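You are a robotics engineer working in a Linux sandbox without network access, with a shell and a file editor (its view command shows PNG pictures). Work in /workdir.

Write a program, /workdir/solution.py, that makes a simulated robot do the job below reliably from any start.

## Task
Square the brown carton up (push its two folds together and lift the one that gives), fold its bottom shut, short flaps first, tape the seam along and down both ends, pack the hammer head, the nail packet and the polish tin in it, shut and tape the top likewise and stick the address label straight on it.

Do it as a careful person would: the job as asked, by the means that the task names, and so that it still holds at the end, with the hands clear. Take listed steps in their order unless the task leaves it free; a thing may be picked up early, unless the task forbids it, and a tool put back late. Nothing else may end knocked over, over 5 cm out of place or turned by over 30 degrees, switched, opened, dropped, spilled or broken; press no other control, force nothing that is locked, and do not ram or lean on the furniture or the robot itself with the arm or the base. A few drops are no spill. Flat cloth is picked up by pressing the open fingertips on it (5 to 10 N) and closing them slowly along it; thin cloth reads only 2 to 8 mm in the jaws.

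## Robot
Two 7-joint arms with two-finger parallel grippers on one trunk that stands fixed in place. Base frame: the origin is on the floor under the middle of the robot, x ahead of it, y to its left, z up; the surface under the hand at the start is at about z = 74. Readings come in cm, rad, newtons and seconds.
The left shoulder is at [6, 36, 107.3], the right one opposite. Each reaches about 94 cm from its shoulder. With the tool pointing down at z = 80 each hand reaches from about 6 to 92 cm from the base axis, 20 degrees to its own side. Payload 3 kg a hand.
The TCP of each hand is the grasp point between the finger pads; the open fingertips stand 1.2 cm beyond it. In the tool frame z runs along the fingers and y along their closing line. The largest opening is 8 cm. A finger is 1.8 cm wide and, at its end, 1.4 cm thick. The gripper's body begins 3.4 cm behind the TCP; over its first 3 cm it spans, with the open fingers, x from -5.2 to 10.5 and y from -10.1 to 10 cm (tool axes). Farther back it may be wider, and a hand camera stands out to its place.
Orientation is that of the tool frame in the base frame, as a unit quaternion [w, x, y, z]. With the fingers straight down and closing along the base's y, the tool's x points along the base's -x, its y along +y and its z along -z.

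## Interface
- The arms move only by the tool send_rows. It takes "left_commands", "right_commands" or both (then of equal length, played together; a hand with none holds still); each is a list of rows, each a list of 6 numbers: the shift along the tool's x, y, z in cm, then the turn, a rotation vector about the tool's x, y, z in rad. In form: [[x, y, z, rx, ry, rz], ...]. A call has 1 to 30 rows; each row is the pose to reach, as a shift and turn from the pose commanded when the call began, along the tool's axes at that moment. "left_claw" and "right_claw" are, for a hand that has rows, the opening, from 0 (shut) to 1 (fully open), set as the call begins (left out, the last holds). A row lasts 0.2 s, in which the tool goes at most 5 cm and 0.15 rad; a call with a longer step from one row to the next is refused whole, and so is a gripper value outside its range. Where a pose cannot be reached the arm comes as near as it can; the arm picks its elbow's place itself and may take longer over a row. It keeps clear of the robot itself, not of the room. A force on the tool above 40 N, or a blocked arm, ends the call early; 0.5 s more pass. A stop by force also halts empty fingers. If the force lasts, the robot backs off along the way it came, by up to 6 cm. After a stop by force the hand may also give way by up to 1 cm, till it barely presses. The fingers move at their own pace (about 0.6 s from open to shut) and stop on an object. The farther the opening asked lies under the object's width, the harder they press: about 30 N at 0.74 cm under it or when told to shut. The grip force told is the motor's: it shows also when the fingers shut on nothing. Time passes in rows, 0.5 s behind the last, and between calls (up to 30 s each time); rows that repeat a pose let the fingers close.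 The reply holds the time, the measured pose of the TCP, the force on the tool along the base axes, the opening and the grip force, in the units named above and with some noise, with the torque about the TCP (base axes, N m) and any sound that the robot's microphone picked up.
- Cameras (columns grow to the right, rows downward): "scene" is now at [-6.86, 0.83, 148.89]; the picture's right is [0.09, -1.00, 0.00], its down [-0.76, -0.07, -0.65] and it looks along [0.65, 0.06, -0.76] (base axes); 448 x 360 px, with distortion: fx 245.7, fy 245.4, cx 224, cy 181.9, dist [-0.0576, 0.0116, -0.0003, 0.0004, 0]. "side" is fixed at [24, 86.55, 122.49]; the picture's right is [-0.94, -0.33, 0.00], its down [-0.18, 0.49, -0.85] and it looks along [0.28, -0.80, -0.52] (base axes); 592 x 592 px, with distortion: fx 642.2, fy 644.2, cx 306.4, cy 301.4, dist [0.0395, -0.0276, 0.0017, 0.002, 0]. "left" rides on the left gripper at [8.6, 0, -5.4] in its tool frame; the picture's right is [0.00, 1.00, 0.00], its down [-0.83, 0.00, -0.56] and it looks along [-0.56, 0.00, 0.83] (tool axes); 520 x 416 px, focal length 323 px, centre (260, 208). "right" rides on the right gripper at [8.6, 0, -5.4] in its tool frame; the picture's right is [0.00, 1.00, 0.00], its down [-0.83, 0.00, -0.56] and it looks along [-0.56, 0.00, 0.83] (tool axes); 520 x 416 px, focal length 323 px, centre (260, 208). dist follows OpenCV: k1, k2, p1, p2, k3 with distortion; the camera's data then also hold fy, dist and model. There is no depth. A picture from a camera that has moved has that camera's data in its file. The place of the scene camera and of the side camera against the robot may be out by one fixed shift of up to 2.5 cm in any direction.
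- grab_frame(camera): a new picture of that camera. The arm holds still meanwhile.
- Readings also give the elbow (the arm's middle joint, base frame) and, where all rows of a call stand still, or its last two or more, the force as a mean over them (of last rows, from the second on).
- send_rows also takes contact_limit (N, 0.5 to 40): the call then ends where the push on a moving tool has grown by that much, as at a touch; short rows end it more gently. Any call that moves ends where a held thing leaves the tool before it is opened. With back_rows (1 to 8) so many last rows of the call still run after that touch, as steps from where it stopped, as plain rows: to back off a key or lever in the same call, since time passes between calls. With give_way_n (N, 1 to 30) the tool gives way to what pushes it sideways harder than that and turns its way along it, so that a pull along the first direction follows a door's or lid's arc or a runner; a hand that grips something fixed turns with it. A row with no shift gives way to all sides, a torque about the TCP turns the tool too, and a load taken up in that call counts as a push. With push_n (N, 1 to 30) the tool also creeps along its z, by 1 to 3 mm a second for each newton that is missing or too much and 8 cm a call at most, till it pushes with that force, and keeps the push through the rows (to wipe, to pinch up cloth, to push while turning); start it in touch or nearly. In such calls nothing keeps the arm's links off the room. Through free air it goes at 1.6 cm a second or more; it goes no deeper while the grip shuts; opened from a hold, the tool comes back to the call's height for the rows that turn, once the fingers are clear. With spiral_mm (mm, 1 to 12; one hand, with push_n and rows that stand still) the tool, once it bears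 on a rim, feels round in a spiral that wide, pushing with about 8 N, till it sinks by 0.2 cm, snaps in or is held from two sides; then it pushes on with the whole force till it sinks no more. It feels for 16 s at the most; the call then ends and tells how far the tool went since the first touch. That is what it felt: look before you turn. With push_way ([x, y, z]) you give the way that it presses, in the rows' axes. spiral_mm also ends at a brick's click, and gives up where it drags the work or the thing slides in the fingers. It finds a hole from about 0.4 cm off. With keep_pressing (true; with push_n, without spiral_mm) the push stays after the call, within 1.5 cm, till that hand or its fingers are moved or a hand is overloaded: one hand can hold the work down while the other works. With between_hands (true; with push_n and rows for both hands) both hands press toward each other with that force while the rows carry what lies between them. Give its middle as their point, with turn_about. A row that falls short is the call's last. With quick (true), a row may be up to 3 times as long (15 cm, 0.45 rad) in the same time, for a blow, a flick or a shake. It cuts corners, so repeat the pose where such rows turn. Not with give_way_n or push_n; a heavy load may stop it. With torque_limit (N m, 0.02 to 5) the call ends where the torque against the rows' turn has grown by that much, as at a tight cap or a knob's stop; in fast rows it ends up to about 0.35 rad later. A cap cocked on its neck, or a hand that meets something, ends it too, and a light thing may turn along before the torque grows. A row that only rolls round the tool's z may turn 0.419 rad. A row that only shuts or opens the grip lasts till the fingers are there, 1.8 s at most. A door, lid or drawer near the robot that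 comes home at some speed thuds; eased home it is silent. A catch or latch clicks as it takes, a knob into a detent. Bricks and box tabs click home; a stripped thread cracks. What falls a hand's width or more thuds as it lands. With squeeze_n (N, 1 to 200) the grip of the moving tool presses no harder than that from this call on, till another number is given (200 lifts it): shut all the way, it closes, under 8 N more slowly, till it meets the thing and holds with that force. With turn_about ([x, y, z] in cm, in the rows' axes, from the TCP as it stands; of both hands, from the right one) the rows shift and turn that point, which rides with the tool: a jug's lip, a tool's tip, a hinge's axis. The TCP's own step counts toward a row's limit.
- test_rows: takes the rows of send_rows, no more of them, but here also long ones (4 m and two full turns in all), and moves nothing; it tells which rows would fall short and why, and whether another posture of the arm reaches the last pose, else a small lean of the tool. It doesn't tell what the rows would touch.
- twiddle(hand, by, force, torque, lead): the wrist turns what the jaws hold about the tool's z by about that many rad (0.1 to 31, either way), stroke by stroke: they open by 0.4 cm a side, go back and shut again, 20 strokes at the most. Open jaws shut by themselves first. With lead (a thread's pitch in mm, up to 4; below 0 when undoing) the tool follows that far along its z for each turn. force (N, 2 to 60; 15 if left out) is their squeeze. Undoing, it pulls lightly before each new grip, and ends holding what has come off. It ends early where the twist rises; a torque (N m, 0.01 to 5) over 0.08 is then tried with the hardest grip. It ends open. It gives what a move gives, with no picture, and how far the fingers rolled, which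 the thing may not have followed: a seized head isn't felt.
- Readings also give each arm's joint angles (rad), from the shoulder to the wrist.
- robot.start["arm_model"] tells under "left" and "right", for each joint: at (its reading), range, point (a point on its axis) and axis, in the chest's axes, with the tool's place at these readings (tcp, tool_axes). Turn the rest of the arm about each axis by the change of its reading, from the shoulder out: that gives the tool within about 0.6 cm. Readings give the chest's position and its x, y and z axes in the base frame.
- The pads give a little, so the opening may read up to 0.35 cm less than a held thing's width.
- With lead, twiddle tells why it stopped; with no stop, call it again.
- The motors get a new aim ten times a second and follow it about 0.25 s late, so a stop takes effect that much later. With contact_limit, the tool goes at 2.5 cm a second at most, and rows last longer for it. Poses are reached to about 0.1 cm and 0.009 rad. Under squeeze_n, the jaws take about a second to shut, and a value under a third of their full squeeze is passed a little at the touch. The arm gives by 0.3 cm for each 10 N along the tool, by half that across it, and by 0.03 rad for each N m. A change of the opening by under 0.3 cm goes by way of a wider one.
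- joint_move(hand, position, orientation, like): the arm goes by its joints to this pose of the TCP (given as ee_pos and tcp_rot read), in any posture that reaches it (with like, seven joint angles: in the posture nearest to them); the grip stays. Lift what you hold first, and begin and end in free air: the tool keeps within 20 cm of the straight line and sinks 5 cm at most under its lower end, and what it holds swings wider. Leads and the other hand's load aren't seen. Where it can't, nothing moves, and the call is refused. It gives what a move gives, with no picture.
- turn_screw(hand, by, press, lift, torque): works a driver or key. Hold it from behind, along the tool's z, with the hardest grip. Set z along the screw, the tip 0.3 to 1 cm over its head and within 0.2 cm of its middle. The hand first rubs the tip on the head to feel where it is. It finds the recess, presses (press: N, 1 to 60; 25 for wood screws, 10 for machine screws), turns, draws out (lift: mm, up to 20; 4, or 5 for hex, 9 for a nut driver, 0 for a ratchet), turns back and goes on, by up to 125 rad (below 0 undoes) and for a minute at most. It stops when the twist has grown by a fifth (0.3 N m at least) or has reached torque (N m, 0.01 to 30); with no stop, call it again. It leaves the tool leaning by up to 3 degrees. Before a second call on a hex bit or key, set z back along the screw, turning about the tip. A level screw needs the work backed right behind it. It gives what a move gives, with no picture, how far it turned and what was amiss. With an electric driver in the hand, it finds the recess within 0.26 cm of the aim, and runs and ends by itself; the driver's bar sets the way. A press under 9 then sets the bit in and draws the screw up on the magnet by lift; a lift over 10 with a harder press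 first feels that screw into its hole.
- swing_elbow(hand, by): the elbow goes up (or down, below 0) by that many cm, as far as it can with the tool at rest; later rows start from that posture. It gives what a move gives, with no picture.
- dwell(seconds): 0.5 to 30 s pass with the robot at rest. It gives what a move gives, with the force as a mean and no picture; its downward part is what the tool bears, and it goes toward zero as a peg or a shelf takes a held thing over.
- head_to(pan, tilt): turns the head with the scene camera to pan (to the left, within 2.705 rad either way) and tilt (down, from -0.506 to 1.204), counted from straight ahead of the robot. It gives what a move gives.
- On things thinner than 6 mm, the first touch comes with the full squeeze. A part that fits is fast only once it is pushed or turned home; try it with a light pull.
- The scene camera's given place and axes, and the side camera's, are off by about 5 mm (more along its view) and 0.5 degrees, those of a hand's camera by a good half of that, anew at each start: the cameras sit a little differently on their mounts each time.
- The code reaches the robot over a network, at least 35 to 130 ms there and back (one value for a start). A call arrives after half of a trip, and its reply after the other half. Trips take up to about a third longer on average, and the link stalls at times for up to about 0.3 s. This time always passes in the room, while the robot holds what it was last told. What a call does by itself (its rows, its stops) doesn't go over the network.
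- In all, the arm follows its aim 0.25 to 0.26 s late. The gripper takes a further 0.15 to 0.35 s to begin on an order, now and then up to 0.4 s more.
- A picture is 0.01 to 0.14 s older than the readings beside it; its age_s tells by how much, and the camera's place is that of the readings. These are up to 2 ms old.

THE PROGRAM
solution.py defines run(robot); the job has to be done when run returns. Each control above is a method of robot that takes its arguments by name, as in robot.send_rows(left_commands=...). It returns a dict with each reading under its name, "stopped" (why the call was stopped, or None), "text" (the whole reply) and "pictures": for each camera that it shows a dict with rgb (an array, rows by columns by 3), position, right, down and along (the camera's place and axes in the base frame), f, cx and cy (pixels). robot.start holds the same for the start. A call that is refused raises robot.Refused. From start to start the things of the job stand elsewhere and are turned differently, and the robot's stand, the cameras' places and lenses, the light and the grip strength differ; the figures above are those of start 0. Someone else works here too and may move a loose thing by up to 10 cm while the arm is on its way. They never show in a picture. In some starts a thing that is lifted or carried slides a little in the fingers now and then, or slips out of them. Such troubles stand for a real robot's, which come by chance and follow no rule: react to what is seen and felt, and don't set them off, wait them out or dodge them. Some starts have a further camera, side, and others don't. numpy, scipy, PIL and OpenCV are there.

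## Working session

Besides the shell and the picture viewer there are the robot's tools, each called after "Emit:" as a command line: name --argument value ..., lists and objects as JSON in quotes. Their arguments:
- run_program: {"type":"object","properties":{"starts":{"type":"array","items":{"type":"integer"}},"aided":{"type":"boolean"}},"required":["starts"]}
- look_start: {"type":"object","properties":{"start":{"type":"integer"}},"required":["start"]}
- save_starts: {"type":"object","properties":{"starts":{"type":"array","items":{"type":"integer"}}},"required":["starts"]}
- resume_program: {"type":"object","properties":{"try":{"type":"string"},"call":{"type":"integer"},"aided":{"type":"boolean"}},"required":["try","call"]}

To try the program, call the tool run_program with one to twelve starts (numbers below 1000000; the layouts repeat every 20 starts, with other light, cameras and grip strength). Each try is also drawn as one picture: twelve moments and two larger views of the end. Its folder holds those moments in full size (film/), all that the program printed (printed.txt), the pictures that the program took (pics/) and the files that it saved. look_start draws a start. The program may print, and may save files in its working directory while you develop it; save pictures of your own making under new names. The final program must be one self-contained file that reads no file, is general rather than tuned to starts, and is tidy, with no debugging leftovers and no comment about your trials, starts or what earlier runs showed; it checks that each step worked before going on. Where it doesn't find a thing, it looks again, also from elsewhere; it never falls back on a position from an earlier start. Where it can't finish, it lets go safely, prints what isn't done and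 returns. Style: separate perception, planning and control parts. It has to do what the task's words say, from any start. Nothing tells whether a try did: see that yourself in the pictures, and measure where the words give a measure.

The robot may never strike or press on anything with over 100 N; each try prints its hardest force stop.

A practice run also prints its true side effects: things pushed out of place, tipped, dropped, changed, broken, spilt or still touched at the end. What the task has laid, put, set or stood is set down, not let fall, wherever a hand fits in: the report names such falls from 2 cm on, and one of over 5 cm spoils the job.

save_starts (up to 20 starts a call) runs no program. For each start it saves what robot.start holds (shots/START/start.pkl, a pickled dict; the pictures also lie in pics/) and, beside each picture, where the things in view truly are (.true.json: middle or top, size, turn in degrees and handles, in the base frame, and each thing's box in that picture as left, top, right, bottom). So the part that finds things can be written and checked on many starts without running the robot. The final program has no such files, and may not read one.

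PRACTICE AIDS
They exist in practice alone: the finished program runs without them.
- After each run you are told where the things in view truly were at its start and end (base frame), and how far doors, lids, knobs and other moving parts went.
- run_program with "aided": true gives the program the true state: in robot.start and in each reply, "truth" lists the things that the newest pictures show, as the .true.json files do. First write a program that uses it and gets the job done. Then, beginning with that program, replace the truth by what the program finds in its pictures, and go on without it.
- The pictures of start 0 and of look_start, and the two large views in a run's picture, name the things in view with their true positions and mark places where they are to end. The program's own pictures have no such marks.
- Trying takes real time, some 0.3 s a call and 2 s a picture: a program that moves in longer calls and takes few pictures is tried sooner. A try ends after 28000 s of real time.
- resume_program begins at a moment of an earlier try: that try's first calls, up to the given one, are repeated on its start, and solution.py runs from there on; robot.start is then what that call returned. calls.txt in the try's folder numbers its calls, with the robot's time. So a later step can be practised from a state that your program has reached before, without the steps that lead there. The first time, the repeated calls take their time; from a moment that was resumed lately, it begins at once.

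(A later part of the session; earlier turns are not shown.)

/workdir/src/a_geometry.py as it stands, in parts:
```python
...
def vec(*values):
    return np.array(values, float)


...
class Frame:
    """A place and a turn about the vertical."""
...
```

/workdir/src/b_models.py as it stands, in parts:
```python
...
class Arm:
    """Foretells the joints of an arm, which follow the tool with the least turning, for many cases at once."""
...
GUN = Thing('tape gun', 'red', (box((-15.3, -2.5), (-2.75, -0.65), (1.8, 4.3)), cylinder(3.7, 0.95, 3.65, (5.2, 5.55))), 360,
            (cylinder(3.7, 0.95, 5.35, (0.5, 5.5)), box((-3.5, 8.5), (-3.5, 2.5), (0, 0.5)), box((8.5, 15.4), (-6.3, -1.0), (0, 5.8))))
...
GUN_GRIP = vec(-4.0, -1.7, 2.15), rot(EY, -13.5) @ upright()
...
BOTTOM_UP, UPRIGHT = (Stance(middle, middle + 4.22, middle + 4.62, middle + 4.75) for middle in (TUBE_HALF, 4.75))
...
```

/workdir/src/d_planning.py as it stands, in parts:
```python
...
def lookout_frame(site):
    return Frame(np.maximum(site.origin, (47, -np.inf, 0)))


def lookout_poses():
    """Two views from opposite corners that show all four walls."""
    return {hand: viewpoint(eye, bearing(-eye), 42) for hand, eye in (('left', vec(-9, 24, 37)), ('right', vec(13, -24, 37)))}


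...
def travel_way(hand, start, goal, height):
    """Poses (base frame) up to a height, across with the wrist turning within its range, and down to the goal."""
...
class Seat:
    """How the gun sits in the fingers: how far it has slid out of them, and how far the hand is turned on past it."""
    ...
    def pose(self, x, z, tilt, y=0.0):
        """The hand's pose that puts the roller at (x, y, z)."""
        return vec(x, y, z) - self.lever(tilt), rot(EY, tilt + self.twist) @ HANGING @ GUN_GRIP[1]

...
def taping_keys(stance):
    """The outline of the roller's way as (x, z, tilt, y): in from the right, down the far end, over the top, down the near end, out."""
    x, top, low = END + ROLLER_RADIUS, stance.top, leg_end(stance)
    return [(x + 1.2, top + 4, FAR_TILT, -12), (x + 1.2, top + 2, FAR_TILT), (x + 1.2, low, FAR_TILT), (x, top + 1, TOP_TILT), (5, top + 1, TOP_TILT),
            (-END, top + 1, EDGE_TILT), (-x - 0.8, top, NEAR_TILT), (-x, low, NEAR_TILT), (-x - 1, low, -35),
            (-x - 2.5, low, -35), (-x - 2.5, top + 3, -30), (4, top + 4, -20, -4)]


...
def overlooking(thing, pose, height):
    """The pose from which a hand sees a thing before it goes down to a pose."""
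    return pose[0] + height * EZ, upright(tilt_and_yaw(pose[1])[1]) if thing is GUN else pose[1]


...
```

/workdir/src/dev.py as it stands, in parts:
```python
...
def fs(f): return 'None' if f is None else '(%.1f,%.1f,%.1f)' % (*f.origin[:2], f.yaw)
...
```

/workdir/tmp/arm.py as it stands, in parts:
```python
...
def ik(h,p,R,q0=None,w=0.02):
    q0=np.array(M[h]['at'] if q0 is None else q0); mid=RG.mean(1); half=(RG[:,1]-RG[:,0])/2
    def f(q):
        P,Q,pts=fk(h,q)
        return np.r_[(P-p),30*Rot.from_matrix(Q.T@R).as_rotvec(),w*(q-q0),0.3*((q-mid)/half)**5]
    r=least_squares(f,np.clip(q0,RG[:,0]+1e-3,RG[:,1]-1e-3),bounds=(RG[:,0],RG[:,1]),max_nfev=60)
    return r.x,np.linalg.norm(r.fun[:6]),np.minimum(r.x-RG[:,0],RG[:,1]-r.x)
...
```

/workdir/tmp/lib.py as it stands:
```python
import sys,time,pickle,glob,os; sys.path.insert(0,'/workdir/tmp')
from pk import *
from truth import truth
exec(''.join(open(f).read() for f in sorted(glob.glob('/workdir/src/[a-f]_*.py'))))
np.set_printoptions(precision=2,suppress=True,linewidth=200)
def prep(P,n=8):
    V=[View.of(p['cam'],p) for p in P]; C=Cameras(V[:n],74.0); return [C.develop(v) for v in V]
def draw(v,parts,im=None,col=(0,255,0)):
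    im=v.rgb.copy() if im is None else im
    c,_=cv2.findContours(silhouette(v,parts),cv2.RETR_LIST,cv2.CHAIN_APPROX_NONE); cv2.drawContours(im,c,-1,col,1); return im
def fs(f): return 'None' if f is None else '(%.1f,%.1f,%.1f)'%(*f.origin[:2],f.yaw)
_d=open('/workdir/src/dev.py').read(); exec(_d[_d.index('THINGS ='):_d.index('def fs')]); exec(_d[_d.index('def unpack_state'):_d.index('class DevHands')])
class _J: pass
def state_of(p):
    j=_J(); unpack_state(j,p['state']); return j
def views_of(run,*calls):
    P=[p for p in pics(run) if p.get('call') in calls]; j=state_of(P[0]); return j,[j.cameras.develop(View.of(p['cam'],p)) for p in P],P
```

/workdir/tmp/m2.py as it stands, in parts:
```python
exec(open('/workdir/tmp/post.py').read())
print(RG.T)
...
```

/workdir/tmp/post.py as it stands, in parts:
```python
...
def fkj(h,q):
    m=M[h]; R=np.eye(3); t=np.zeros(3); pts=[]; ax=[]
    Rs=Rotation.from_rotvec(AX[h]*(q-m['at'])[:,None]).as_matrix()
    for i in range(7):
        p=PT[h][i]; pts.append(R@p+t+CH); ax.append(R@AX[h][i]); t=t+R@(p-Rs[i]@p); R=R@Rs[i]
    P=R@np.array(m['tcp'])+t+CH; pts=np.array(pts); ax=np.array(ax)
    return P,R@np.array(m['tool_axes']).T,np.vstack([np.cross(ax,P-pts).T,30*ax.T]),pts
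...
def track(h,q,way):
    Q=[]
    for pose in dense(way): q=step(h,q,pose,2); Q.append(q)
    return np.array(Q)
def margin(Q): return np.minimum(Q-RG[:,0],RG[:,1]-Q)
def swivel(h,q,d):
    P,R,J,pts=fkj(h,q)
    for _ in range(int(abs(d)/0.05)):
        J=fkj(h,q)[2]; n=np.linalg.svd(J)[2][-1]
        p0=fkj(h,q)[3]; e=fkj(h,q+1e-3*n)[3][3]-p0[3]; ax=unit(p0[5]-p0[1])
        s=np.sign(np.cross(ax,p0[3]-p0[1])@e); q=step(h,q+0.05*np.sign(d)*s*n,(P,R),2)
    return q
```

```bash
cd /workdir && cat > tmp/m5.py <<'E'
exec(open('/workdir/tmp/post.py').read())
def top(h,q):
    best=q
    for d in (0.05,-0.05):
        p=q
        for _ in range(60):
            n=swivel(h,p,d*1.01)
            if fkj(h,n)[3][3,2]<=fkj(h,p)[3][3,2]+1e-3 or margin(n).min()<0: break
            p=n
        if fkj(h,p)[3][3,2]>fkj(h,best)[3][3,2]: best=p
    return best
for site,gun in ((Frame(vec(43.6,8.5,74),16),(47.4,-26.6)),(Frame(vec(47.7,7.5,74),12),(47.4,-26.6)),(Frame(vec(50,3.9,74),5),(52.4,-26.6)),(Frame(vec(53,12.3,74),5),(57.4,-16.6))):
  for stance in (BOTTOM_UP,UPRIGHT):
    keys=taping_keys(stance); way=[site.pose(Seat().pose(*k)) for k in keys]
    L=lookout_frame(site).pose(lookout_poses()['right']); G=Frame(vec(*gun,74),10).pose(GUN_GRIP); over=overlooking(GUN,G,17)
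    q0=ik('right',*L,Arm.EASY)[0]; up=(vec(*G[0][:2],74+stance.top+13),G[1])
    q=track('right',q0,[L]+travel_way('right',L,over,99)+[G,up])[-1]
    print(fs(site),stance.top,'lifted',q.round(1))
    for at in ((),(0,),(2,),(4,),(5,),(2,4)):
        p=q; last=up; o=''; worst=(9,)
        for k,w in enumerate(way):
            Q=track('right',p,[last,w]); p=Q[-1]; last=w; m=margin(Q)
            if m.min()<worst[0]: worst=(m.min(),np.unravel_index(m.argmin(),m.shape)[1]+1,k)
            if k in at: p=top('right',p)
            if k in (2,4,5,6): o+=' %s%.0f'%(p.round(1),fkj('right',p)[3][3,2])
        print('   %-7s %.2f j%d k%d'%(at,*worst),o.replace('  ',' '))
E
python tmp/m5.py
```

```text
(43.6,8.5,16.0) 16.35 lifted [ 0.1 -0.6  0.1  2.8  0.1  0.7 -0.1]
   ()      -0.07 j4 k6  [0.3 0.6 0.3 1.7 1.4 1.1 1. ]130 [0.3 0.2 0.3 2. 1.5 1.1 0.9]137 [ 0.5 -0.6 0.5 2.9 2.2 1.1 -0.1]138 [ 0.6 -0.6 0.7 3.1 2.6 1.2 -0.6]137
   (0,)    -0.06 j4 k6  [0.4 0.5 0.1 1.7 1.5 1.2 1. ]130 [0.4 0.2 0.2 2. 1.6 1.2 0.9]137 [ 0.6 -0.6 0.3 2.9 2.2 1. -0.1]138 [ 0.7 -0.5 0.5 3.1 2.6 1.2 -0.7]138
   (2,)    -0.06 j4 k6  [0.5 0.5 0. 1.7 1.5 1.2 1. ]130 [0.5 0.2 0. 2. 1.6 1.2 0.9]137 [ 0.7 -0.5 0.2 2.9 2.2 1. -0.2]139 [ 0.8 -0.5 0.4 3.1 2.6 1.1 -0.8]139
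   (4,)    -0.06 j4 k6  [0.3 0.6 0.3 1.7 1.4 1.1 1. ]130 [0.6 0.2 0. 2. 1.6 1.2 0.9]137 [ 0.7 -0.5 0.2 2.9 2.2 1. -0.2]139 [ 0.8 -0.5 0.4 3.1 2.6 1.1 -0.8]139
   (5,)    -0.04 j4 k6  [0.3 0.6 0.3 1.7 1.4 1.1 1. ]130 [0.3 0.2 0.3 2. 1.5 1.1 0.9]137 [ 1. -0.5 -0.  2.9 2.2 0.9 -0.3]139 [ 1. -0.5 0.1 3.1 2.5 1.1 -0.9]139
   (2, 4)  -0.06 j4 k6  [0.5 0.5 0. 1.7 1.5 1.2 1. ]130 [0.5 0.2 0. 2. 1.6 1.2 0.9]137 [ 0.7 -0.5 0.2 2.9 2.2 1. -0.2]139 [ 0.8 -0.5 0.4 3.1 2.6 1.1 -0.8]139
(43.6,8.5,16.0) 9.5 lifted [ 0.  -0.4  0.2  2.9  0.1  0.4 -0.1]
   ()      -0.02 j4 k6  [0.3 0.7 0.3 1.7 1.4 1.1 0.9]127 [0.2 0.3 0.4 2. 1.5 1.1 0.7]135 [ 0.4 -0.3 0.6 2.9 2.3 1.2 -0.4]139 [ 0.4 -0.2 0.7 3.1 2.6 1.4 -1. ]140
   (0,)    -0.02 j4 k6  [0.4 0.7 0.1 1.7 1.5 1.2 0.9]127 [0.5 0.3 0.1 2. 1.6 1.2 0.7]135 [ 0.6 -0.3 0.3 2.9 2.3 1.1 -0.4]140 [ 0.7 -0.1 0.4 3.1 2.5 1.3 -1. ]140
   (2,)    -0.02 j4 k6  [0.5 0.6 0. 1.7 1.5 1.2 0.9]127 [0.5 0.3 0. 2. 1.6 1.2 0.7]135 [ 0.7 -0.3 0.2 2.9 2.3 1.1 -0.4]140 [ 0.7 -0.1 0.3 3.1 2.5 1.3 -1. ]140
   (4,)    -0.01 j4 k6  [0.3 0.7 0.3 1.7 1.4 1.1 0.9]127 [ 0.6 0.3 -0.  2.  1.6 1.2 0.7]135 [ 0.7 -0.3 0.2 2.9 2.3 1.1 -0.4]140 [ 0.8 -0.1 0.3 3.1 2.5 1.3 -1. ]140
   (5,)    -0.01 j4 k6  [0.3 0.7 0.3 1.7 1.4 1.1 0.9]127 [0.2 0.3 0.4 2. 1.5 1.1 0.7]135 [ 0.9 -0.3 0.  2.9 2.3 1.1 -0.5]140 [ 1. -0.1 0.1 3.  2.5 1.3 -1.1]140
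   (2, 4)  -0.01 j4 k6  [0.5 0.6 0. 1.7 1.5 1.2 0.9]127 [0.6 0.3 0. 2. 1.6 1.2 0.7]135 [ 0.7 -0.3 0.2 2.9 2.3 1.1 -0.4]140 [ 0.8 -0.1 0.3 3.1 2.5 1.3 -1. ]140
(47.7,7.5,12.0) 16.35 lifted [ 0.1 -0.6  0.1  2.8  0.1  0.7 -0.1]
   ()      -0.00 j4 k6  [0.3 0.6 0.3 1.6 1.4 1.1 1. ]129 [0.2 0.3 0.3 2. 1.5 1.1 0.9]136 [ 0.4 -0.5 0.5 2.9 2.2 1.1 -0.1]139 [ 0.5 -0.5 0.6 3.  2.6 1.2 -0.7]138
   (0,)    0.01 j4 k6  [0.4 0.6 0.1 1.6 1.5 1.2 1. ]129 [0.4 0.3 0.1 2. 1.6 1.1 0.9]136 [ 0.6 -0.5 0.3 2.9 2.2 1. -0.2]139 [ 0.6 -0.4 0.5 3.  2.6 1.1 -0.8]139
   (2,)    0.01 j4 k6  [0.5 0.6 0. 1.6 1.5 1.2 1. ]129 [0.5 0.2 0. 2. 1.6 1.2 0.9]136 [ 0.7 -0.5 0.2 2.9 2.2 1. -0.2]139 [ 0.7 -0.4 0.4 3.  2.5 1.1 -0.8]139
   (4,)    0.01 j4 k6  [0.3 0.6 0.3 1.6 1.4 1.1 1. ]129 [0.5 0.2 0. 2. 1.6 1.2 0.9]136 [ 0.7 -0.5 0.2 2.9 2.2 1. -0.2]139 [ 0.7 -0.4 0.4 3.  2.5 1.1 -0.8]139
   (5,)    0.02 j4 k6  [0.3 0.6 0.3 1.6 1.4 1.1 1. ]129 [0.2 0.3 0.3 2. 1.5 1.1 0.9]136 [ 0.9 -0.4 -0.  2.8 2.2 0.9 -0.3]139 [ 0.9 -0.4 0.1 3.  2.5 1.1 -0.9]140
   (2, 4)  0.01 j4 k6  [0.5 0.6 0. 1.6 1.5 1.2 1. ]129 [0.5 0.2 0. 2. 1.6 1.2 0.9]136 [ 0.7 -0.4 0.2 2.9 2.2 1. -0.2]139 [ 0.7 -0.4 0.3 3.  2.5 1.1 -0.8]139
(47.7,7.5,12.0) 9.5 lifted [ 0.  -0.4  0.2  2.9  0.1  0.4 -0.1]
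   ()      0.04 j4 k6  [0.2 0.7 0.3 1.6 1.4 1.1 0.9]126 [0.2 0.4 0.4 2. 1.5 1.1 0.7]134 [ 0.3 -0.3 0.6 2.9 2.3 1.2 -0.4]140 [ 0.3 -0.1 0.6 3.  2.5 1.3 -1. ]139
   (0,)    0.05 j4 k6  [0.4 0.7 0.1 1.6 1.5 1.2 0.9]126 [0.4 0.4 0.1 2. 1.6 1.1 0.7]134 [ 0.5 -0.2 0.3 2.9 2.3 1.1 -0.4]140 [ 0.6 -0.1 0.4 3.  2.5 1.3 -1. ]139
   (2,)    0.05 j4 k6  [ 0.5 0.7 -0.  1.6 1.6 1.2 0.9]126 [0.5 0.4 0. 2. 1.6 1.2 0.7]134 [ 0.7 -0.2 0.2 2.9 2.3 1.1 -0.4]140 [ 0.7 -0.1 0.3 3.  2.5 1.3 -1. ]139
   (4,)    0.05 j4 k6  [0.2 0.7 0.3 1.6 1.4 1.1 0.9]126 [0.5 0.4 0. 2. 1.6 1.2 0.7]134 [ 0.7 -0.2 0.2 2.9 2.3 1.1 -0.4]140 [ 0.7 -0.1 0.3 3.  2.5 1.3 -1. ]139
   (5,)    0.05 j4 k6  [0.2 0.7 0.3 1.6 1.4 1.1 0.9]126 [0.2 0.4 0.4 2. 1.5 1.1 0.7]134 [ 0.8 -0.2 0.  2.9 2.3 1.1 -0.5]140 [ 0.9 -0.1 0.1 3.  2.5 1.3 -1.1]139
   (2, 4)  0.05 j4 k6  [ 0.5 0.7 -0.  1.6 1.6 1.2 0.9]126 [0.5 0.4 0. 2. 1.6 1.2 0.7]134 [ 0.7 -0.2 0.2 2.9 2.3 1.1 -0.4]140 [ 0.7 -0.1 0.3 3.  2.5 1.3 -1. ]139
(50.0,3.9,5.0) 16.35 lifted [-0.1 -0.4  0.3  2.7  0.2  0.7 -0.2]
   ()      -0.01 j4 k6  [0. 0.6 0.4 1.7 1.4 1. 1. ]130 [-0.  0.2 0.5 2.  1.5 1.  0.9]136 [ 0.2 -0.6 0.7 2.9 2.4 1.1 -0.1]137 [ 0.3 -0.6 0.9 3.  2.8 1.2 -0.6]137
   (0,)    0.01 j4 k6  [0.3 0.5 0.1 1.7 1.5 1.2 1. ]130 [0.3 0.2 0.1 2. 1.6 1.1 0.9]137 [ 0.5 -0.5 0.4 2.9 2.3 1. -0.2]139 [ 0.6 -0.4 0.5 3.  2.7 1.1 -0.8]139
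   (2,)    0.01 j4 k6  [0.4 0.5 0. 1.7 1.6 1.2 1. ]130 [0.4 0.2 0. 2. 1.6 1.1 0.9]137 [ 0.6 -0.5 0.3 2.9 2.3 0.9 -0.2]139 [ 0.7 -0.4 0.4 3.  2.7 1.1 -0.8]139
   (4,)    0.01 j4 k6  [0. 0.6 0.4 1.7 1.4 1. 1. ]130 [0.4 0.2 0. 2. 1.6 1.1 0.9]137 [ 0.6 -0.5 0.3 2.9 2.3 0.9 -0.2]139 [ 0.7 -0.4 0.4 3.  2.7 1.1 -0.8]139
   (5,)    0.03 j4 k6  [0. 0.6 0.4 1.7 1.4 1. 1. ]130 [-0.  0.2 0.5 2.  1.5 1.  0.9]136 [ 0.9 -0.5 -0.  2.8 2.3 0.8 -0.3]139 [ 0.9 -0.4 0.1 3.  2.7 1. -0.9]140
   (2, 4)  0.01 j4 k6  [0.4 0.5 0. 1.7 1.6 1.2 1. ]130 [0.4 0.2 0. 2. 1.6 1.1 0.9]137 [ 0.6 -0.5 0.3 2.9 2.3 0.9 -0.2]139 [ 0.7 -0.4 0.4 3.  2.7 1.1 -0.8]139
(50.0,3.9,5.0) 9.5 lifted [-0.1 -0.3  0.3  2.7  0.2  0.4 -0.2]
   ()      0.04 j4 k6  [0. 0.7 0.5 1.7 1.4 1. 0.9]127 [-0.  0.4 0.5 2.  1.6 1.  0.7]134 [ 0.1 -0.3 0.8 2.9 2.4 1.2 -0.4]139 [ 0.1 -0.1 0.9 3.  2.7 1.3 -1. ]139
   (0,)    0.04 j4 k6  [0.3 0.6 0.1 1.7 1.6 1.2 0.9]128 [0.3 0.3 0.1 2. 1.7 1.1 0.7]135 [ 0.5 -0.3 0.3 2.9 2.4 1.1 -0.4]140 [ 0.6 -0.1 0.4 3.  2.7 1.3 -1.1]139
   (2,)    0.04 j4 k6  [0.4 0.6 0. 1.7 1.6 1.2 0.9]128 [0.4 0.3 0. 2. 1.7 1.1 0.7]135 [ 0.6 -0.2 0.2 2.9 2.4 1.1 -0.5]140 [ 0.7 -0.1 0.3 3.  2.7 1.3 -1.1]139
   (4,)    0.04 j4 k6  [0. 0.7 0.5 1.7 1.4 1. 0.9]127 [0.4 0.3 0. 2. 1.7 1.1 0.7]135 [ 0.6 -0.2 0.2 2.9 2.4 1. -0.5]140 [ 0.7 -0.1 0.3 3.  2.7 1.3 -1.1]139
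   (5,)    0.05 j4 k6  [0. 0.7 0.5 1.7 1.4 1. 0.9]127 [-0.  0.4 0.5 2.  1.6 1.  0.7]134 [ 0.8 -0.2 0.  2.9 2.4 1. -0.5]140 [ 0.9 -0.1 0.1 3.  2.7 1.3 -1.1]139
   (2, 4)  0.04 j4 k6  [0.4 0.6 0. 1.7 1.6 1.2 0.9]128 [ 0.5 0.3 -0.  2.  1.7 1.1 0.7]135 [ 0.7 -0.2 0.2 2.9 2.4 1. -0.5]140 [ 0.7 -0.1 0.3 3.  2.7 1.3 -1.1]139
(53.0,12.3,5.0) 16.35 lifted [ 0.3 -0.2  0.1  2.4 -0.   0.6  0.2]
   ()      0.14 j5 k6  [0.3 0.7 0.2 1.4 1.4 1. 1.1]125 [0.3 0.4 0.3 1.8 1.6 0.9 0.9]133 [ 0.5 -0.2 0.5 2.6 2.4 0.9 -0.3]140 [ 0.5 -0.1 0.6 2.7 2.7 1. -0.9]140
   (0,)    0.15 j5 k6  [0.4 0.7 0.1 1.4 1.5 1.1 1.1]125 [0.4 0.4 0.1 1.8 1.6 1. 0.9]133 [ 0.6 -0.2 0.3 2.6 2.4 0.8 -0.3]140 [ 0.6 -0.1 0.4 2.7 2.7 1. -0.9]140
   (2,)    0.15 j5 k6  [ 0.5 0.7 -0.  1.4 1.6 1.1 1.1]125 [0.6 0.4 0. 1.8 1.6 1. 0.9]133 [ 0.7 -0.2 0.2 2.6 2.4 0.8 -0.3]140 [ 0.8 -0.1 0.3 2.7 2.7 1. -0.9]140
   (4,)    0.15 j5 k6  [0.3 0.7 0.2 1.4 1.4 1. 1.1]125 [0.6 0.4 0. 1.8 1.6 1. 0.9]133 [ 0.8 -0.2 0.2 2.6 2.4 0.8 -0.3]140 [ 0.8 -0.1 0.3 2.7 2.7 1. -1. ]140
   (5,)    0.15 j5 k6  [0.3 0.7 0.2 1.4 1.4 1. 1.1]125 [0.3 0.4 0.3 1.8 1.6 0.9 0.9]133 [ 0.9 -0.2 0.  2.6 2.4 0.8 -0.4]140 [ 0.9 -0.1 0.1 2.7 2.7 1. -1. ]140
   (2, 4)  0.15 j5 k6  [ 0.5 0.7 -0.  1.4 1.6 1.1 1.1]125 [0.6 0.4 0. 1.8 1.6 1. 0.9]133 [ 0.7 -0.2 0.2 2.6 2.4 0.8 -0.3]140 [ 0.8 -0.1 0.3 2.7 2.7 1. -0.9]140
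(53.0,12.3,5.0) 9.5 lifted [ 0.2 -0.   0.1  2.5 -0.1  0.5  0.2]
   ()      0.16 j5 k6  [0.3 0.9 0.3 1.4 1.4 1. 1. ]122 [0.2 0.5 0.4 1.8 1.6 0.9 0.8]131 [ 0.4 -0.  0.6 2.6 2.5 1. -0.5]139 [ 0.4 0.1 0.6 2.7 2.7 1.2 -1.1]138
   (0,)    0.15 j5 k6  [0.4 0.8 0.1 1.4 1.6 1.1 1. ]122 [0.5 0.5 0.1 1.8 1.7 1. 0.8]131 [ 0.6 -0.  0.3 2.6 2.5 1. -0.5]139 [ 0.7 0.1 0.3 2.7 2.7 1.2 -1.1]138
   (2,)    0.14 j5 k6  [ 0.5 0.8 -0.  1.4 1.6 1.1 1. ]122 [0.5 0.5 0. 1.8 1.7 1. 0.8]131 [ 0.7 -0.  0.2 2.6 2.5 1. -0.5]139 [ 0.8 0.1 0.2 2.7 2.7 1.2 -1.1]138
   (4,)    0.14 j5 k6  [0.3 0.9 0.3 1.4 1.4 1. 1. ]122 [ 0.6 0.5 -0.  1.8 1.7 1.  0.8]131 [ 0.8 -0.  0.2 2.6 2.5 1. -0.5]139 [ 0.8 0.1 0.2 2.7 2.7 1.2 -1.1]138
   (5,)    0.16 j5 k6  [0.3 0.9 0.3 1.4 1.4 1. 1. ]122 [0.2 0.5 0.4 1.8 1.6 0.9 0.8]131 [ 0.4 -0.  0.6 2.6 2.5 1. -0.5]139 [ 0.4 0.1 0.6 2.7 2.7 1.2 -1.1]138
   (2, 4)  0.14 j5 k6  [ 0.5 0.8 -0.  1.4 1.6 1.1 1. ]122 [ 0.6 0.5 -0.  1.8 1.7 1.  0.8]131 [ 0.8 -0.  0.2 2.6 2.5 1. -0.5]139 [ 0.8 0.1 0.2 2.7 2.7 1.2 -1.1]138
```

```bash
cd /workdir; ls; wc -l src/*; cat src/a_geometry.py src/b_models.py
```

```text
bak
build.py
dev
pics
runs
shots
solution.py
src
start0
tmp
   158 src/a_geometry.py
   182 src/b_models.py
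   355 src/c_perception.py
   460 src/d_planning.py
    97 src/dev.py
   160 src/e_control.py
   693 src/f_job.py
  2105 total
"""Square up, tape, fill, shut and label a carton with two arms.

Lengths are in cm, forces in N, and angles in degrees unless a name says otherwise. A pose is a pair
(position of the TCP, matrix whose columns are the tool's axes). The parts of this file are geometry,
models, perception, planning, control and the job itself.
"""
import contextlib
import itertools
from dataclasses import dataclass, replace

import cv2
import numpy as np
from scipy import optimize
from scipy.spatial import ConvexHull
from scipy.spatial.transform import Rotation

# ======================================================================================================
# Geometry
# ======================================================================================================

EX, EY, EZ = np.eye(3)
SIDE = {'left': 1, 'right': -1}
TIP_REACH = 1.2         # the fingertips stand this far beyond the TCP
TIP_HALF = 0.9          # half a finger's width
FINGER = 1.4            # a finger's thickness
FULL_OPENING = 8.0


def vec(*values):
    return np.array(values, float)


def unit(v):
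    return np.asarray(v, float) / np.linalg.norm(v, axis=-1, keepdims=True)


def sin(degrees):
    return np.sin(np.radians(degrees))


def cos(degrees):
    return np.cos(np.radians(degrees))


def bearing(v):
    return np.degrees(np.arctan2(v[1], v[0]))


def wrap(degrees, period=360.0):
    """The equivalent angle nearest to zero."""
    return (degrees + period / 2) % period - period / 2


def rot(axis, degrees):
    return Rotation.from_rotvec(np.radians(degrees) * np.asarray(axis, float)).as_matrix()


def rotation_between(first, second):
    """Rotation vector (rad), in the first orientation's axes, that leads to the second."""
    return Rotation.from_matrix(first.T @ second).as_rotvec()


def tool_axes(z, x):
    z = unit(z)
    x = unit(x - z * (x @ z))
    return np.column_stack([x, np.cross(z, x), z])


def upright(yaw=0.0):
    """Fingers straight down; at yaw 0 they close along y and the camera is on the robot's side."""
    return rot(EZ, yaw) @ tool_axes(-EZ, -EX)


def lean(toward, degrees, camera_ahead):
    """Fingers tilted from the vertical toward a level direction, closing across that direction."""
    x = toward * cos(degrees) + EZ * sin(degrees)
    return tool_axes(toward * sin(degrees) - EZ * cos(degrees), x if camera_ahead else -x)


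def tilt_and_yaw(axes):
    """The tilt (rotation vector, degrees) and the yaw for which axes = rot(tilt, 1) @ upright(yaw)."""
    across = np.cross(-EZ, axes[:, 2])
    size = np.linalg.norm(across)
    tilt = across / (size + 1e-12) * np.degrees(np.arctan2(size, -axes[2, 2]))
    return tilt, bearing(-rot(tilt, -1.0) @ axes[:, 0])


def tip_at(point, axes, edge=0.0, reach=TIP_REACH):
    """Pose that puts the fingertips' middle, or their edge at tool x = edge, at a point."""
    return np.asarray(point, float) - axes @ vec(edge, 0, reach), axes


def shifted(pose, by):
    return pose[0] + np.asarray(by, float), pose[1]


def between(first, second, share):
    turn = Rotation.from_rotvec(share * rotation_between(first[1], second[1])).as_matrix()
    return first[0] + (second[0] - first[0]) * share, first[1] @ turn


def steps_needed(first, second, step, swing):
    """The number of steps from one pose to another, if none is longer than a step (cm) or a swing (rad)."""
    distance, turn = np.linalg.norm(second[0] - first[0]), np.linalg.norm(rotation_between(first[1], second[1]))
    return int(np.ceil(max(distance / step, turn / swing) - 1e-6))


def filled_in(way, step, swing):
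    return way[:1] + [between(*pair, share) for pair in zip(way, way[1:])
                      for share in np.linspace(0, 1, 1 + steps_needed(*pair, step, swing))[1:]]


def together(*moments):
    """Each hand's list of poses, from moments that give a pose by hand."""
    return {hand: [moment[hand] for moment in moments] for hand in moments[0]}


@dataclass(frozen=True, eq=False)
class Frame:
    """A place and a turn about the vertical."""
    origin: np.ndarray
    yaw: float = 0.0

    @property
    def axes(self):
        c, s = cos(self.yaw), sin(self.yaw)
        return np.array([[c, -s, 0], [s, c, 0], [0, 0, 1]])

    def to_base(self, points):
        return self.origin + np.asarray(points, float) @ self.axes.T

    def to_local(self, points):
        return (np.asarray(points, float) - self.origin) @ self.axes

    def pose(self, local):
        return self.to_base(local[0]), self.axes @ local[1]

    def local_pose(self, pose):
        return self.to_local(pose[0]), self.axes.T @ pose[1]

    def place(self, parts):
        return [self.to_base(part) for part in parts]

    def moved(self, by=(0, 0, 0), turn=0.0):
        return Frame(self.to_base(by), self.yaw + turn)

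    def toward(self, other, share):
        return Frame(self.origin + (other.origin - self.origin) * share, self.yaw + (other.yaw - self.yaw) * share)

    def nearest_turn(self, other, period):
        """This frame, turned by whole periods to come nearest to another."""
        return Frame(self.origin, other.yaw + wrap(self.yaw - other.yaw, period))

    def gap(self, other):
        return np.linalg.norm((other.origin - self.origin)[:2])


BASE = Frame(np.zeros(3))


# ======================================================================================================
# Models: a part is the corners of a convex solid, in a frame that stands on the table under its thing
# ======================================================================================================

TABLE_HEIGHT = 74.0
SHOULDER = {hand: vec(6, 36 * side, 107.3) for hand, side in SIDE.items()}
CAMERA_AT, CAMERA_TILT = vec(8.6, 0, -5.4), 34.2


def box(xs, ys, zs):
    return np.array(list(itertools.product(xs, ys, zs)), float)


def prism(outline, zs):
    return np.array([(x, y, z) for x, y in outline for z in zs], float)


def cylinder(x, y, radius, zs):
    return prism([(x + radius * cos(a), y + radius * sin(a)) for a in range(0, 360, 15)], zs)


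PEDESTALS = [cylinder(*shoulder[:2], 14, (TABLE_HEIGHT, shoulder[2] + 15)) for shoulder in SHOULDER.values()]


def hand_boxes(opening):
    """Fingers, body, motor, camera and wrist, in the tool frame."""
    inner = opening / 2
    fingers = [box((-TIP_HALF, TIP_HALF), (side * inner, side * (inner + thickness)), zs)
               for side in (1, -1) for thickness, zs in ((FINGER, (-1, TIP_REACH)), (2.9, (-3.4, -1)))]
    return fingers + [box((-2.7, 2.7), (-10.2, 10.2), (-10, -3.4)), box((-5.2, -2.7), (-1.7, 1.7), (-7.8, -4.2)),
                      box((7.5, 11.2), (-2.2, 2.2), (-8, -4.7)), box((-4.2, 4.2), (-4.2, 4.2), (-20, -10.5))]


def hand_parts(pose, opening):
    return [pose[0] + part @ pose[1].T for part in hand_boxes(opening)]


class Arm:
    """Foretells the joints of an arm, which follow the tool with the least turning, for many cases at once."""

    EASY = vec(0.0, -0.3, 0.0, 2.3, 0.0, 1.05, -0.7)
    LEVER = 30.0            # cm that a radian of the tool's turn counts for
    STRETCHED = 0.8         # rad of the elbow, below which the arm is too straight to be guided well
    WRIST_RADIUS = 6.0

    def __init__(self, model, chest):
        self.rest, self.range = vec(*model['at']), np.array(model['range'])
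        self.range[3, 0] = self.STRETCHED
        self.points, self.axes = np.array(model['point']) + chest, unit(model['axis'])
        self.tool = vec(*model['tcp']) + chest, np.array(model['tool_axes']).T

    def rehearse(self, frames, way):
        """For a way given in each of some frames: the least room (rad) that the joints keep, and the wrist's places."""
        origins, turns = np.array([frame.origin for frame in frames]), np.array([frame.axes for frame in frames])
        heading = bearing((origins + turns @ way[0][0] - self.points[0]).T)
        yaw = tilt_and_yaw(way[0][1])[1] + np.array([frame.yaw for frame in frames])
        joints = np.tile(self.EASY, (len(frames), 1))
        joints[:, [0, 6]] = np.radians([heading, heading - yaw]).T * self.axes[0, 2]
        joints[:, 6] = self.EASY[6] + wrap(joints[:, 6] - self.EASY[6], 2 * np.pi)
        room, wrists = np.full(len(frames), np.inf), []
        for position, axes in filled_in(way, 4.0, 0.15):
            joints, wrist, arrived = self._follow(joints, origins + turns @ position, turns @ axes, 8 if wrists else 30)
            free = np.minimum(joints - self.range[:, 0], self.range[:, 1] - joints).min(axis=1)
            room = np.minimum(room, np.where(arrived, free, -1.0))
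            wrists.append(wrist)
        return room, np.array(wrists)

    def _follow(self, joints, positions, axes, steps):
        """The joints and the wrist after some steps toward poses, and whether the tool is there."""
        joints, wrist, away = joints.copy(), np.zeros((len(joints), 3)), np.ones(len(joints), bool)
        while steps and away.any():
            position, turn, jacobian, wrist[away] = self._chain(joints[away])
            twist = Rotation.from_matrix(axes[away] @ turn.transpose(0, 2, 1)).as_rotvec()
            error = np.hstack([positions[away] - position, self.LEVER * twist])
            pull = np.linalg.solve(jacobian @ jacobian.transpose(0, 2, 1) + 2 * np.eye(6), error[:, :, None])
            change = (jacobian.transpose(0, 2, 1) @ pull)[:, :, 0]
            joints[away] += change * 0.2 / np.maximum(np.abs(change).max(axis=1, keepdims=True), 0.2)
            away[away] = np.linalg.norm(error, axis=1) > 0.25
            steps -= 1
        return joints, wrist, ~away

    def _chain(self, joints):
        """The TCP, the tool's axes, the Jacobian and the wrist."""
        turn, shift, points, axes = np.tile(np.eye(3), (len(joints), 1, 1)), 0, [], []
        for point, axis, angles in zip(self.points, self.axes, (joints - self.rest).T):
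            points.append(turn @ point + shift)
            axes.append(turn @ axis)
            turn = turn @ Rotation.from_rotvec(angles[:, None] * axis).as_matrix()
            shift = points[-1] - turn @ point
        position, axes = turn @ self.tool[0] + shift, np.stack(axes, axis=2)
        levers = np.cross(axes, position[:, :, None] - np.stack(points, axis=2), axis=1)
        return position, turn @ self.tool[1], np.concatenate([levers, self.LEVER * axes], axis=1), points[5]


@dataclass(frozen=True, eq=False)
class Thing:
    name: str
    colour: str
    parts: tuple            # the parts that show this colour
    period: int             # the turn after which it looks the same
    others: tuple = ()

    @property
    def bulk(self):
        return self.parts + self.others

    @property
    def size(self):
        return np.vstack(self.parts).max(axis=0) - np.vstack(self.parts).min(axis=0) * (1, 1, 0)


HAMMER = Thing('hammer head', 'grey', (prism([(-4.75, -1.5), (1.4, -1.5), (4.75, -0.35), (4.75, 0.35), (1.4, 1.5), (-4.75, 1.5)], (0, 3)),), 360)
PACKET = Thing('nail packet', 'blue', (box((-4, 4), (-2.25, 2.25), (0, 2.8)),), 180)
TIN = Thing('polish tin', 'red', (cylinder(0, 0, 2.7, (0, 3.2)),), 1)
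GUN = Thing('tape gun', 'red', (box((-15.3, -2.5), (-2.75, -0.65), (1.8, 4.3)), cylinder(3.7, 0.95, 3.65, (5.2, 5.55))), 360,
            (cylinder(3.7, 0.95, 5.35, (0.5, 5.5)), box((-3.5, 8.5), (-3.5, 2.5), (0, 0.5)), box((8.5, 15.4), (-6.3, -1.0), (0, 5.8))))
FEEDER = Thing('label feeder', 'grey', (box((-5.3, 5.7), (-5.9, 5.9), (0, 7.4)),), 90, (box((-8.4, -5), (-4, 4), (6.8, 7.5)),))
LABEL = Thing('address label', 'white', (box((-4.55, 4.55), (-2.9, 2.9), (0, 0.01)),), 180)
LEAFLET = Thing('leaflet', 'white', (np.array([(x, y, z) for x, z in ((0, 0.5), (16, 28.5), (20, 0)) for y in (-20.6, 20.6)]),), 360)
ITEMS = (HAMMER, PACKET, TIN)

FEEDER_TOP, LABEL_ON_FEEDER = 7.5, -3.75
GUN_HANDLE = 2.2
# The hand leans back until its camera lies on the handle, since the gun would sag that far in a weak grip.
GUN_GRIP = vec(-4.0, -1.7, 2.15), rot(EY, -13.5) @ upright()
ROLLER, ROLLER_RADIUS = vec(14.15, -5.05, 2.9), 1.2

# The carton. Flat or lying, its frame has x along the folds, the bottom toward -x and the short upper panel toward +y.
# Standing, x runs along the seam. A flap's angle is 0 in line with its wall and 90 when shut.
LENGTH, WIDTH, FLAP, CARD = 20.0, 14.0, 7.0, 0.35
END, FLANK = LENGTH / 2 + CARD, WIDTH / 2 + CARD
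TUBE_HALF, FLAT_HALF = 11.6, (LENGTH + WIDTH) / 2
FLAT = Thing('brown carton', 'card', (box((-TUBE_HALF, TUBE_HALF), (-3, FLAT_HALF), (0, 0.35)),
                                      box((-TUBE_HALF, TUBE_HALF), (-FLAT_HALF, 3), (0.9, 1.25)),
                                      box((-11.2, 11.2), (-FLAT_HALF, FLAT_HALF), (0.2, 0.9))), 180)


OPEN, SPREAD, AJAR, SHUT = (0, 0, 0), (-95, -95, 0), (50, 50, 88), (90, 90, 90)
LYING_STATES = ((4,), (30,), (60,), (84,))


@dataclass(frozen=True)
class Stance:
    """Heights on the standing carton."""
    middle: float
    short_hinge: float
    long_hinge: float
    top: float


BOTTOM_UP, UPRIGHT = (Stance(middle, middle + 4.22, middle + 4.62, middle + 4.75) for middle in (TUBE_HALF, 4.75))


def flap_axes(outward, angle):
    """Direction from a flap's hinge to its edge, and the normal of its outer face."""
    return EZ * cos(angle) - outward * sin(angle), outward * cos(angle) + EZ * sin(angle)


@dataclass(frozen=True, eq=False)
class Carton:
    """The opened carton: lying (no stance; bends = angle of its walls) or standing (bends = left, right, short flaps)."""
    frame: Frame
    bends: tuple
    stance: Stance = None

    @property
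    def bulk(self):
        """Lying, the carton counts as one solid; standing, as its walls and the flaps on top of them."""
        if self.stance is None:
            run, rise = WIDTH * cos(self.bends[0]) / 2, WIDTH * sin(self.bends[0]) + 0.7
            return self.frame.place([np.vstack([box((-11.4, 11.4), (shift - 10.25, shift + 10.25), (z,)) for shift, z in ((run, 0), (-run, rise))])])
        boards = []
        for outward, apart, span, hinge, bend in (
                *[(side * EY, WIDTH, LENGTH, self.stance.long_hinge, bend) for side, bend in zip((1, -1), self.bends)],
                *[(side * EX, LENGTH, WIDTH - CARD, self.stance.short_hinge, self.bends[2]) for side in (1, -1)]):
            for angle, reach, extra in ((0, -hinge, CARD), (bend, FLAP, 0)):
                along, normal = flap_axes(outward, angle)
                corners = box((0, reach), (0, CARD), (-span / 2 - extra, span / 2 + extra)) @ np.array([along, normal, np.cross(EZ, outward)])
                boards.append(corners + outward * apart / 2 + EZ * hinge)
        return self.frame.place(boards)
```

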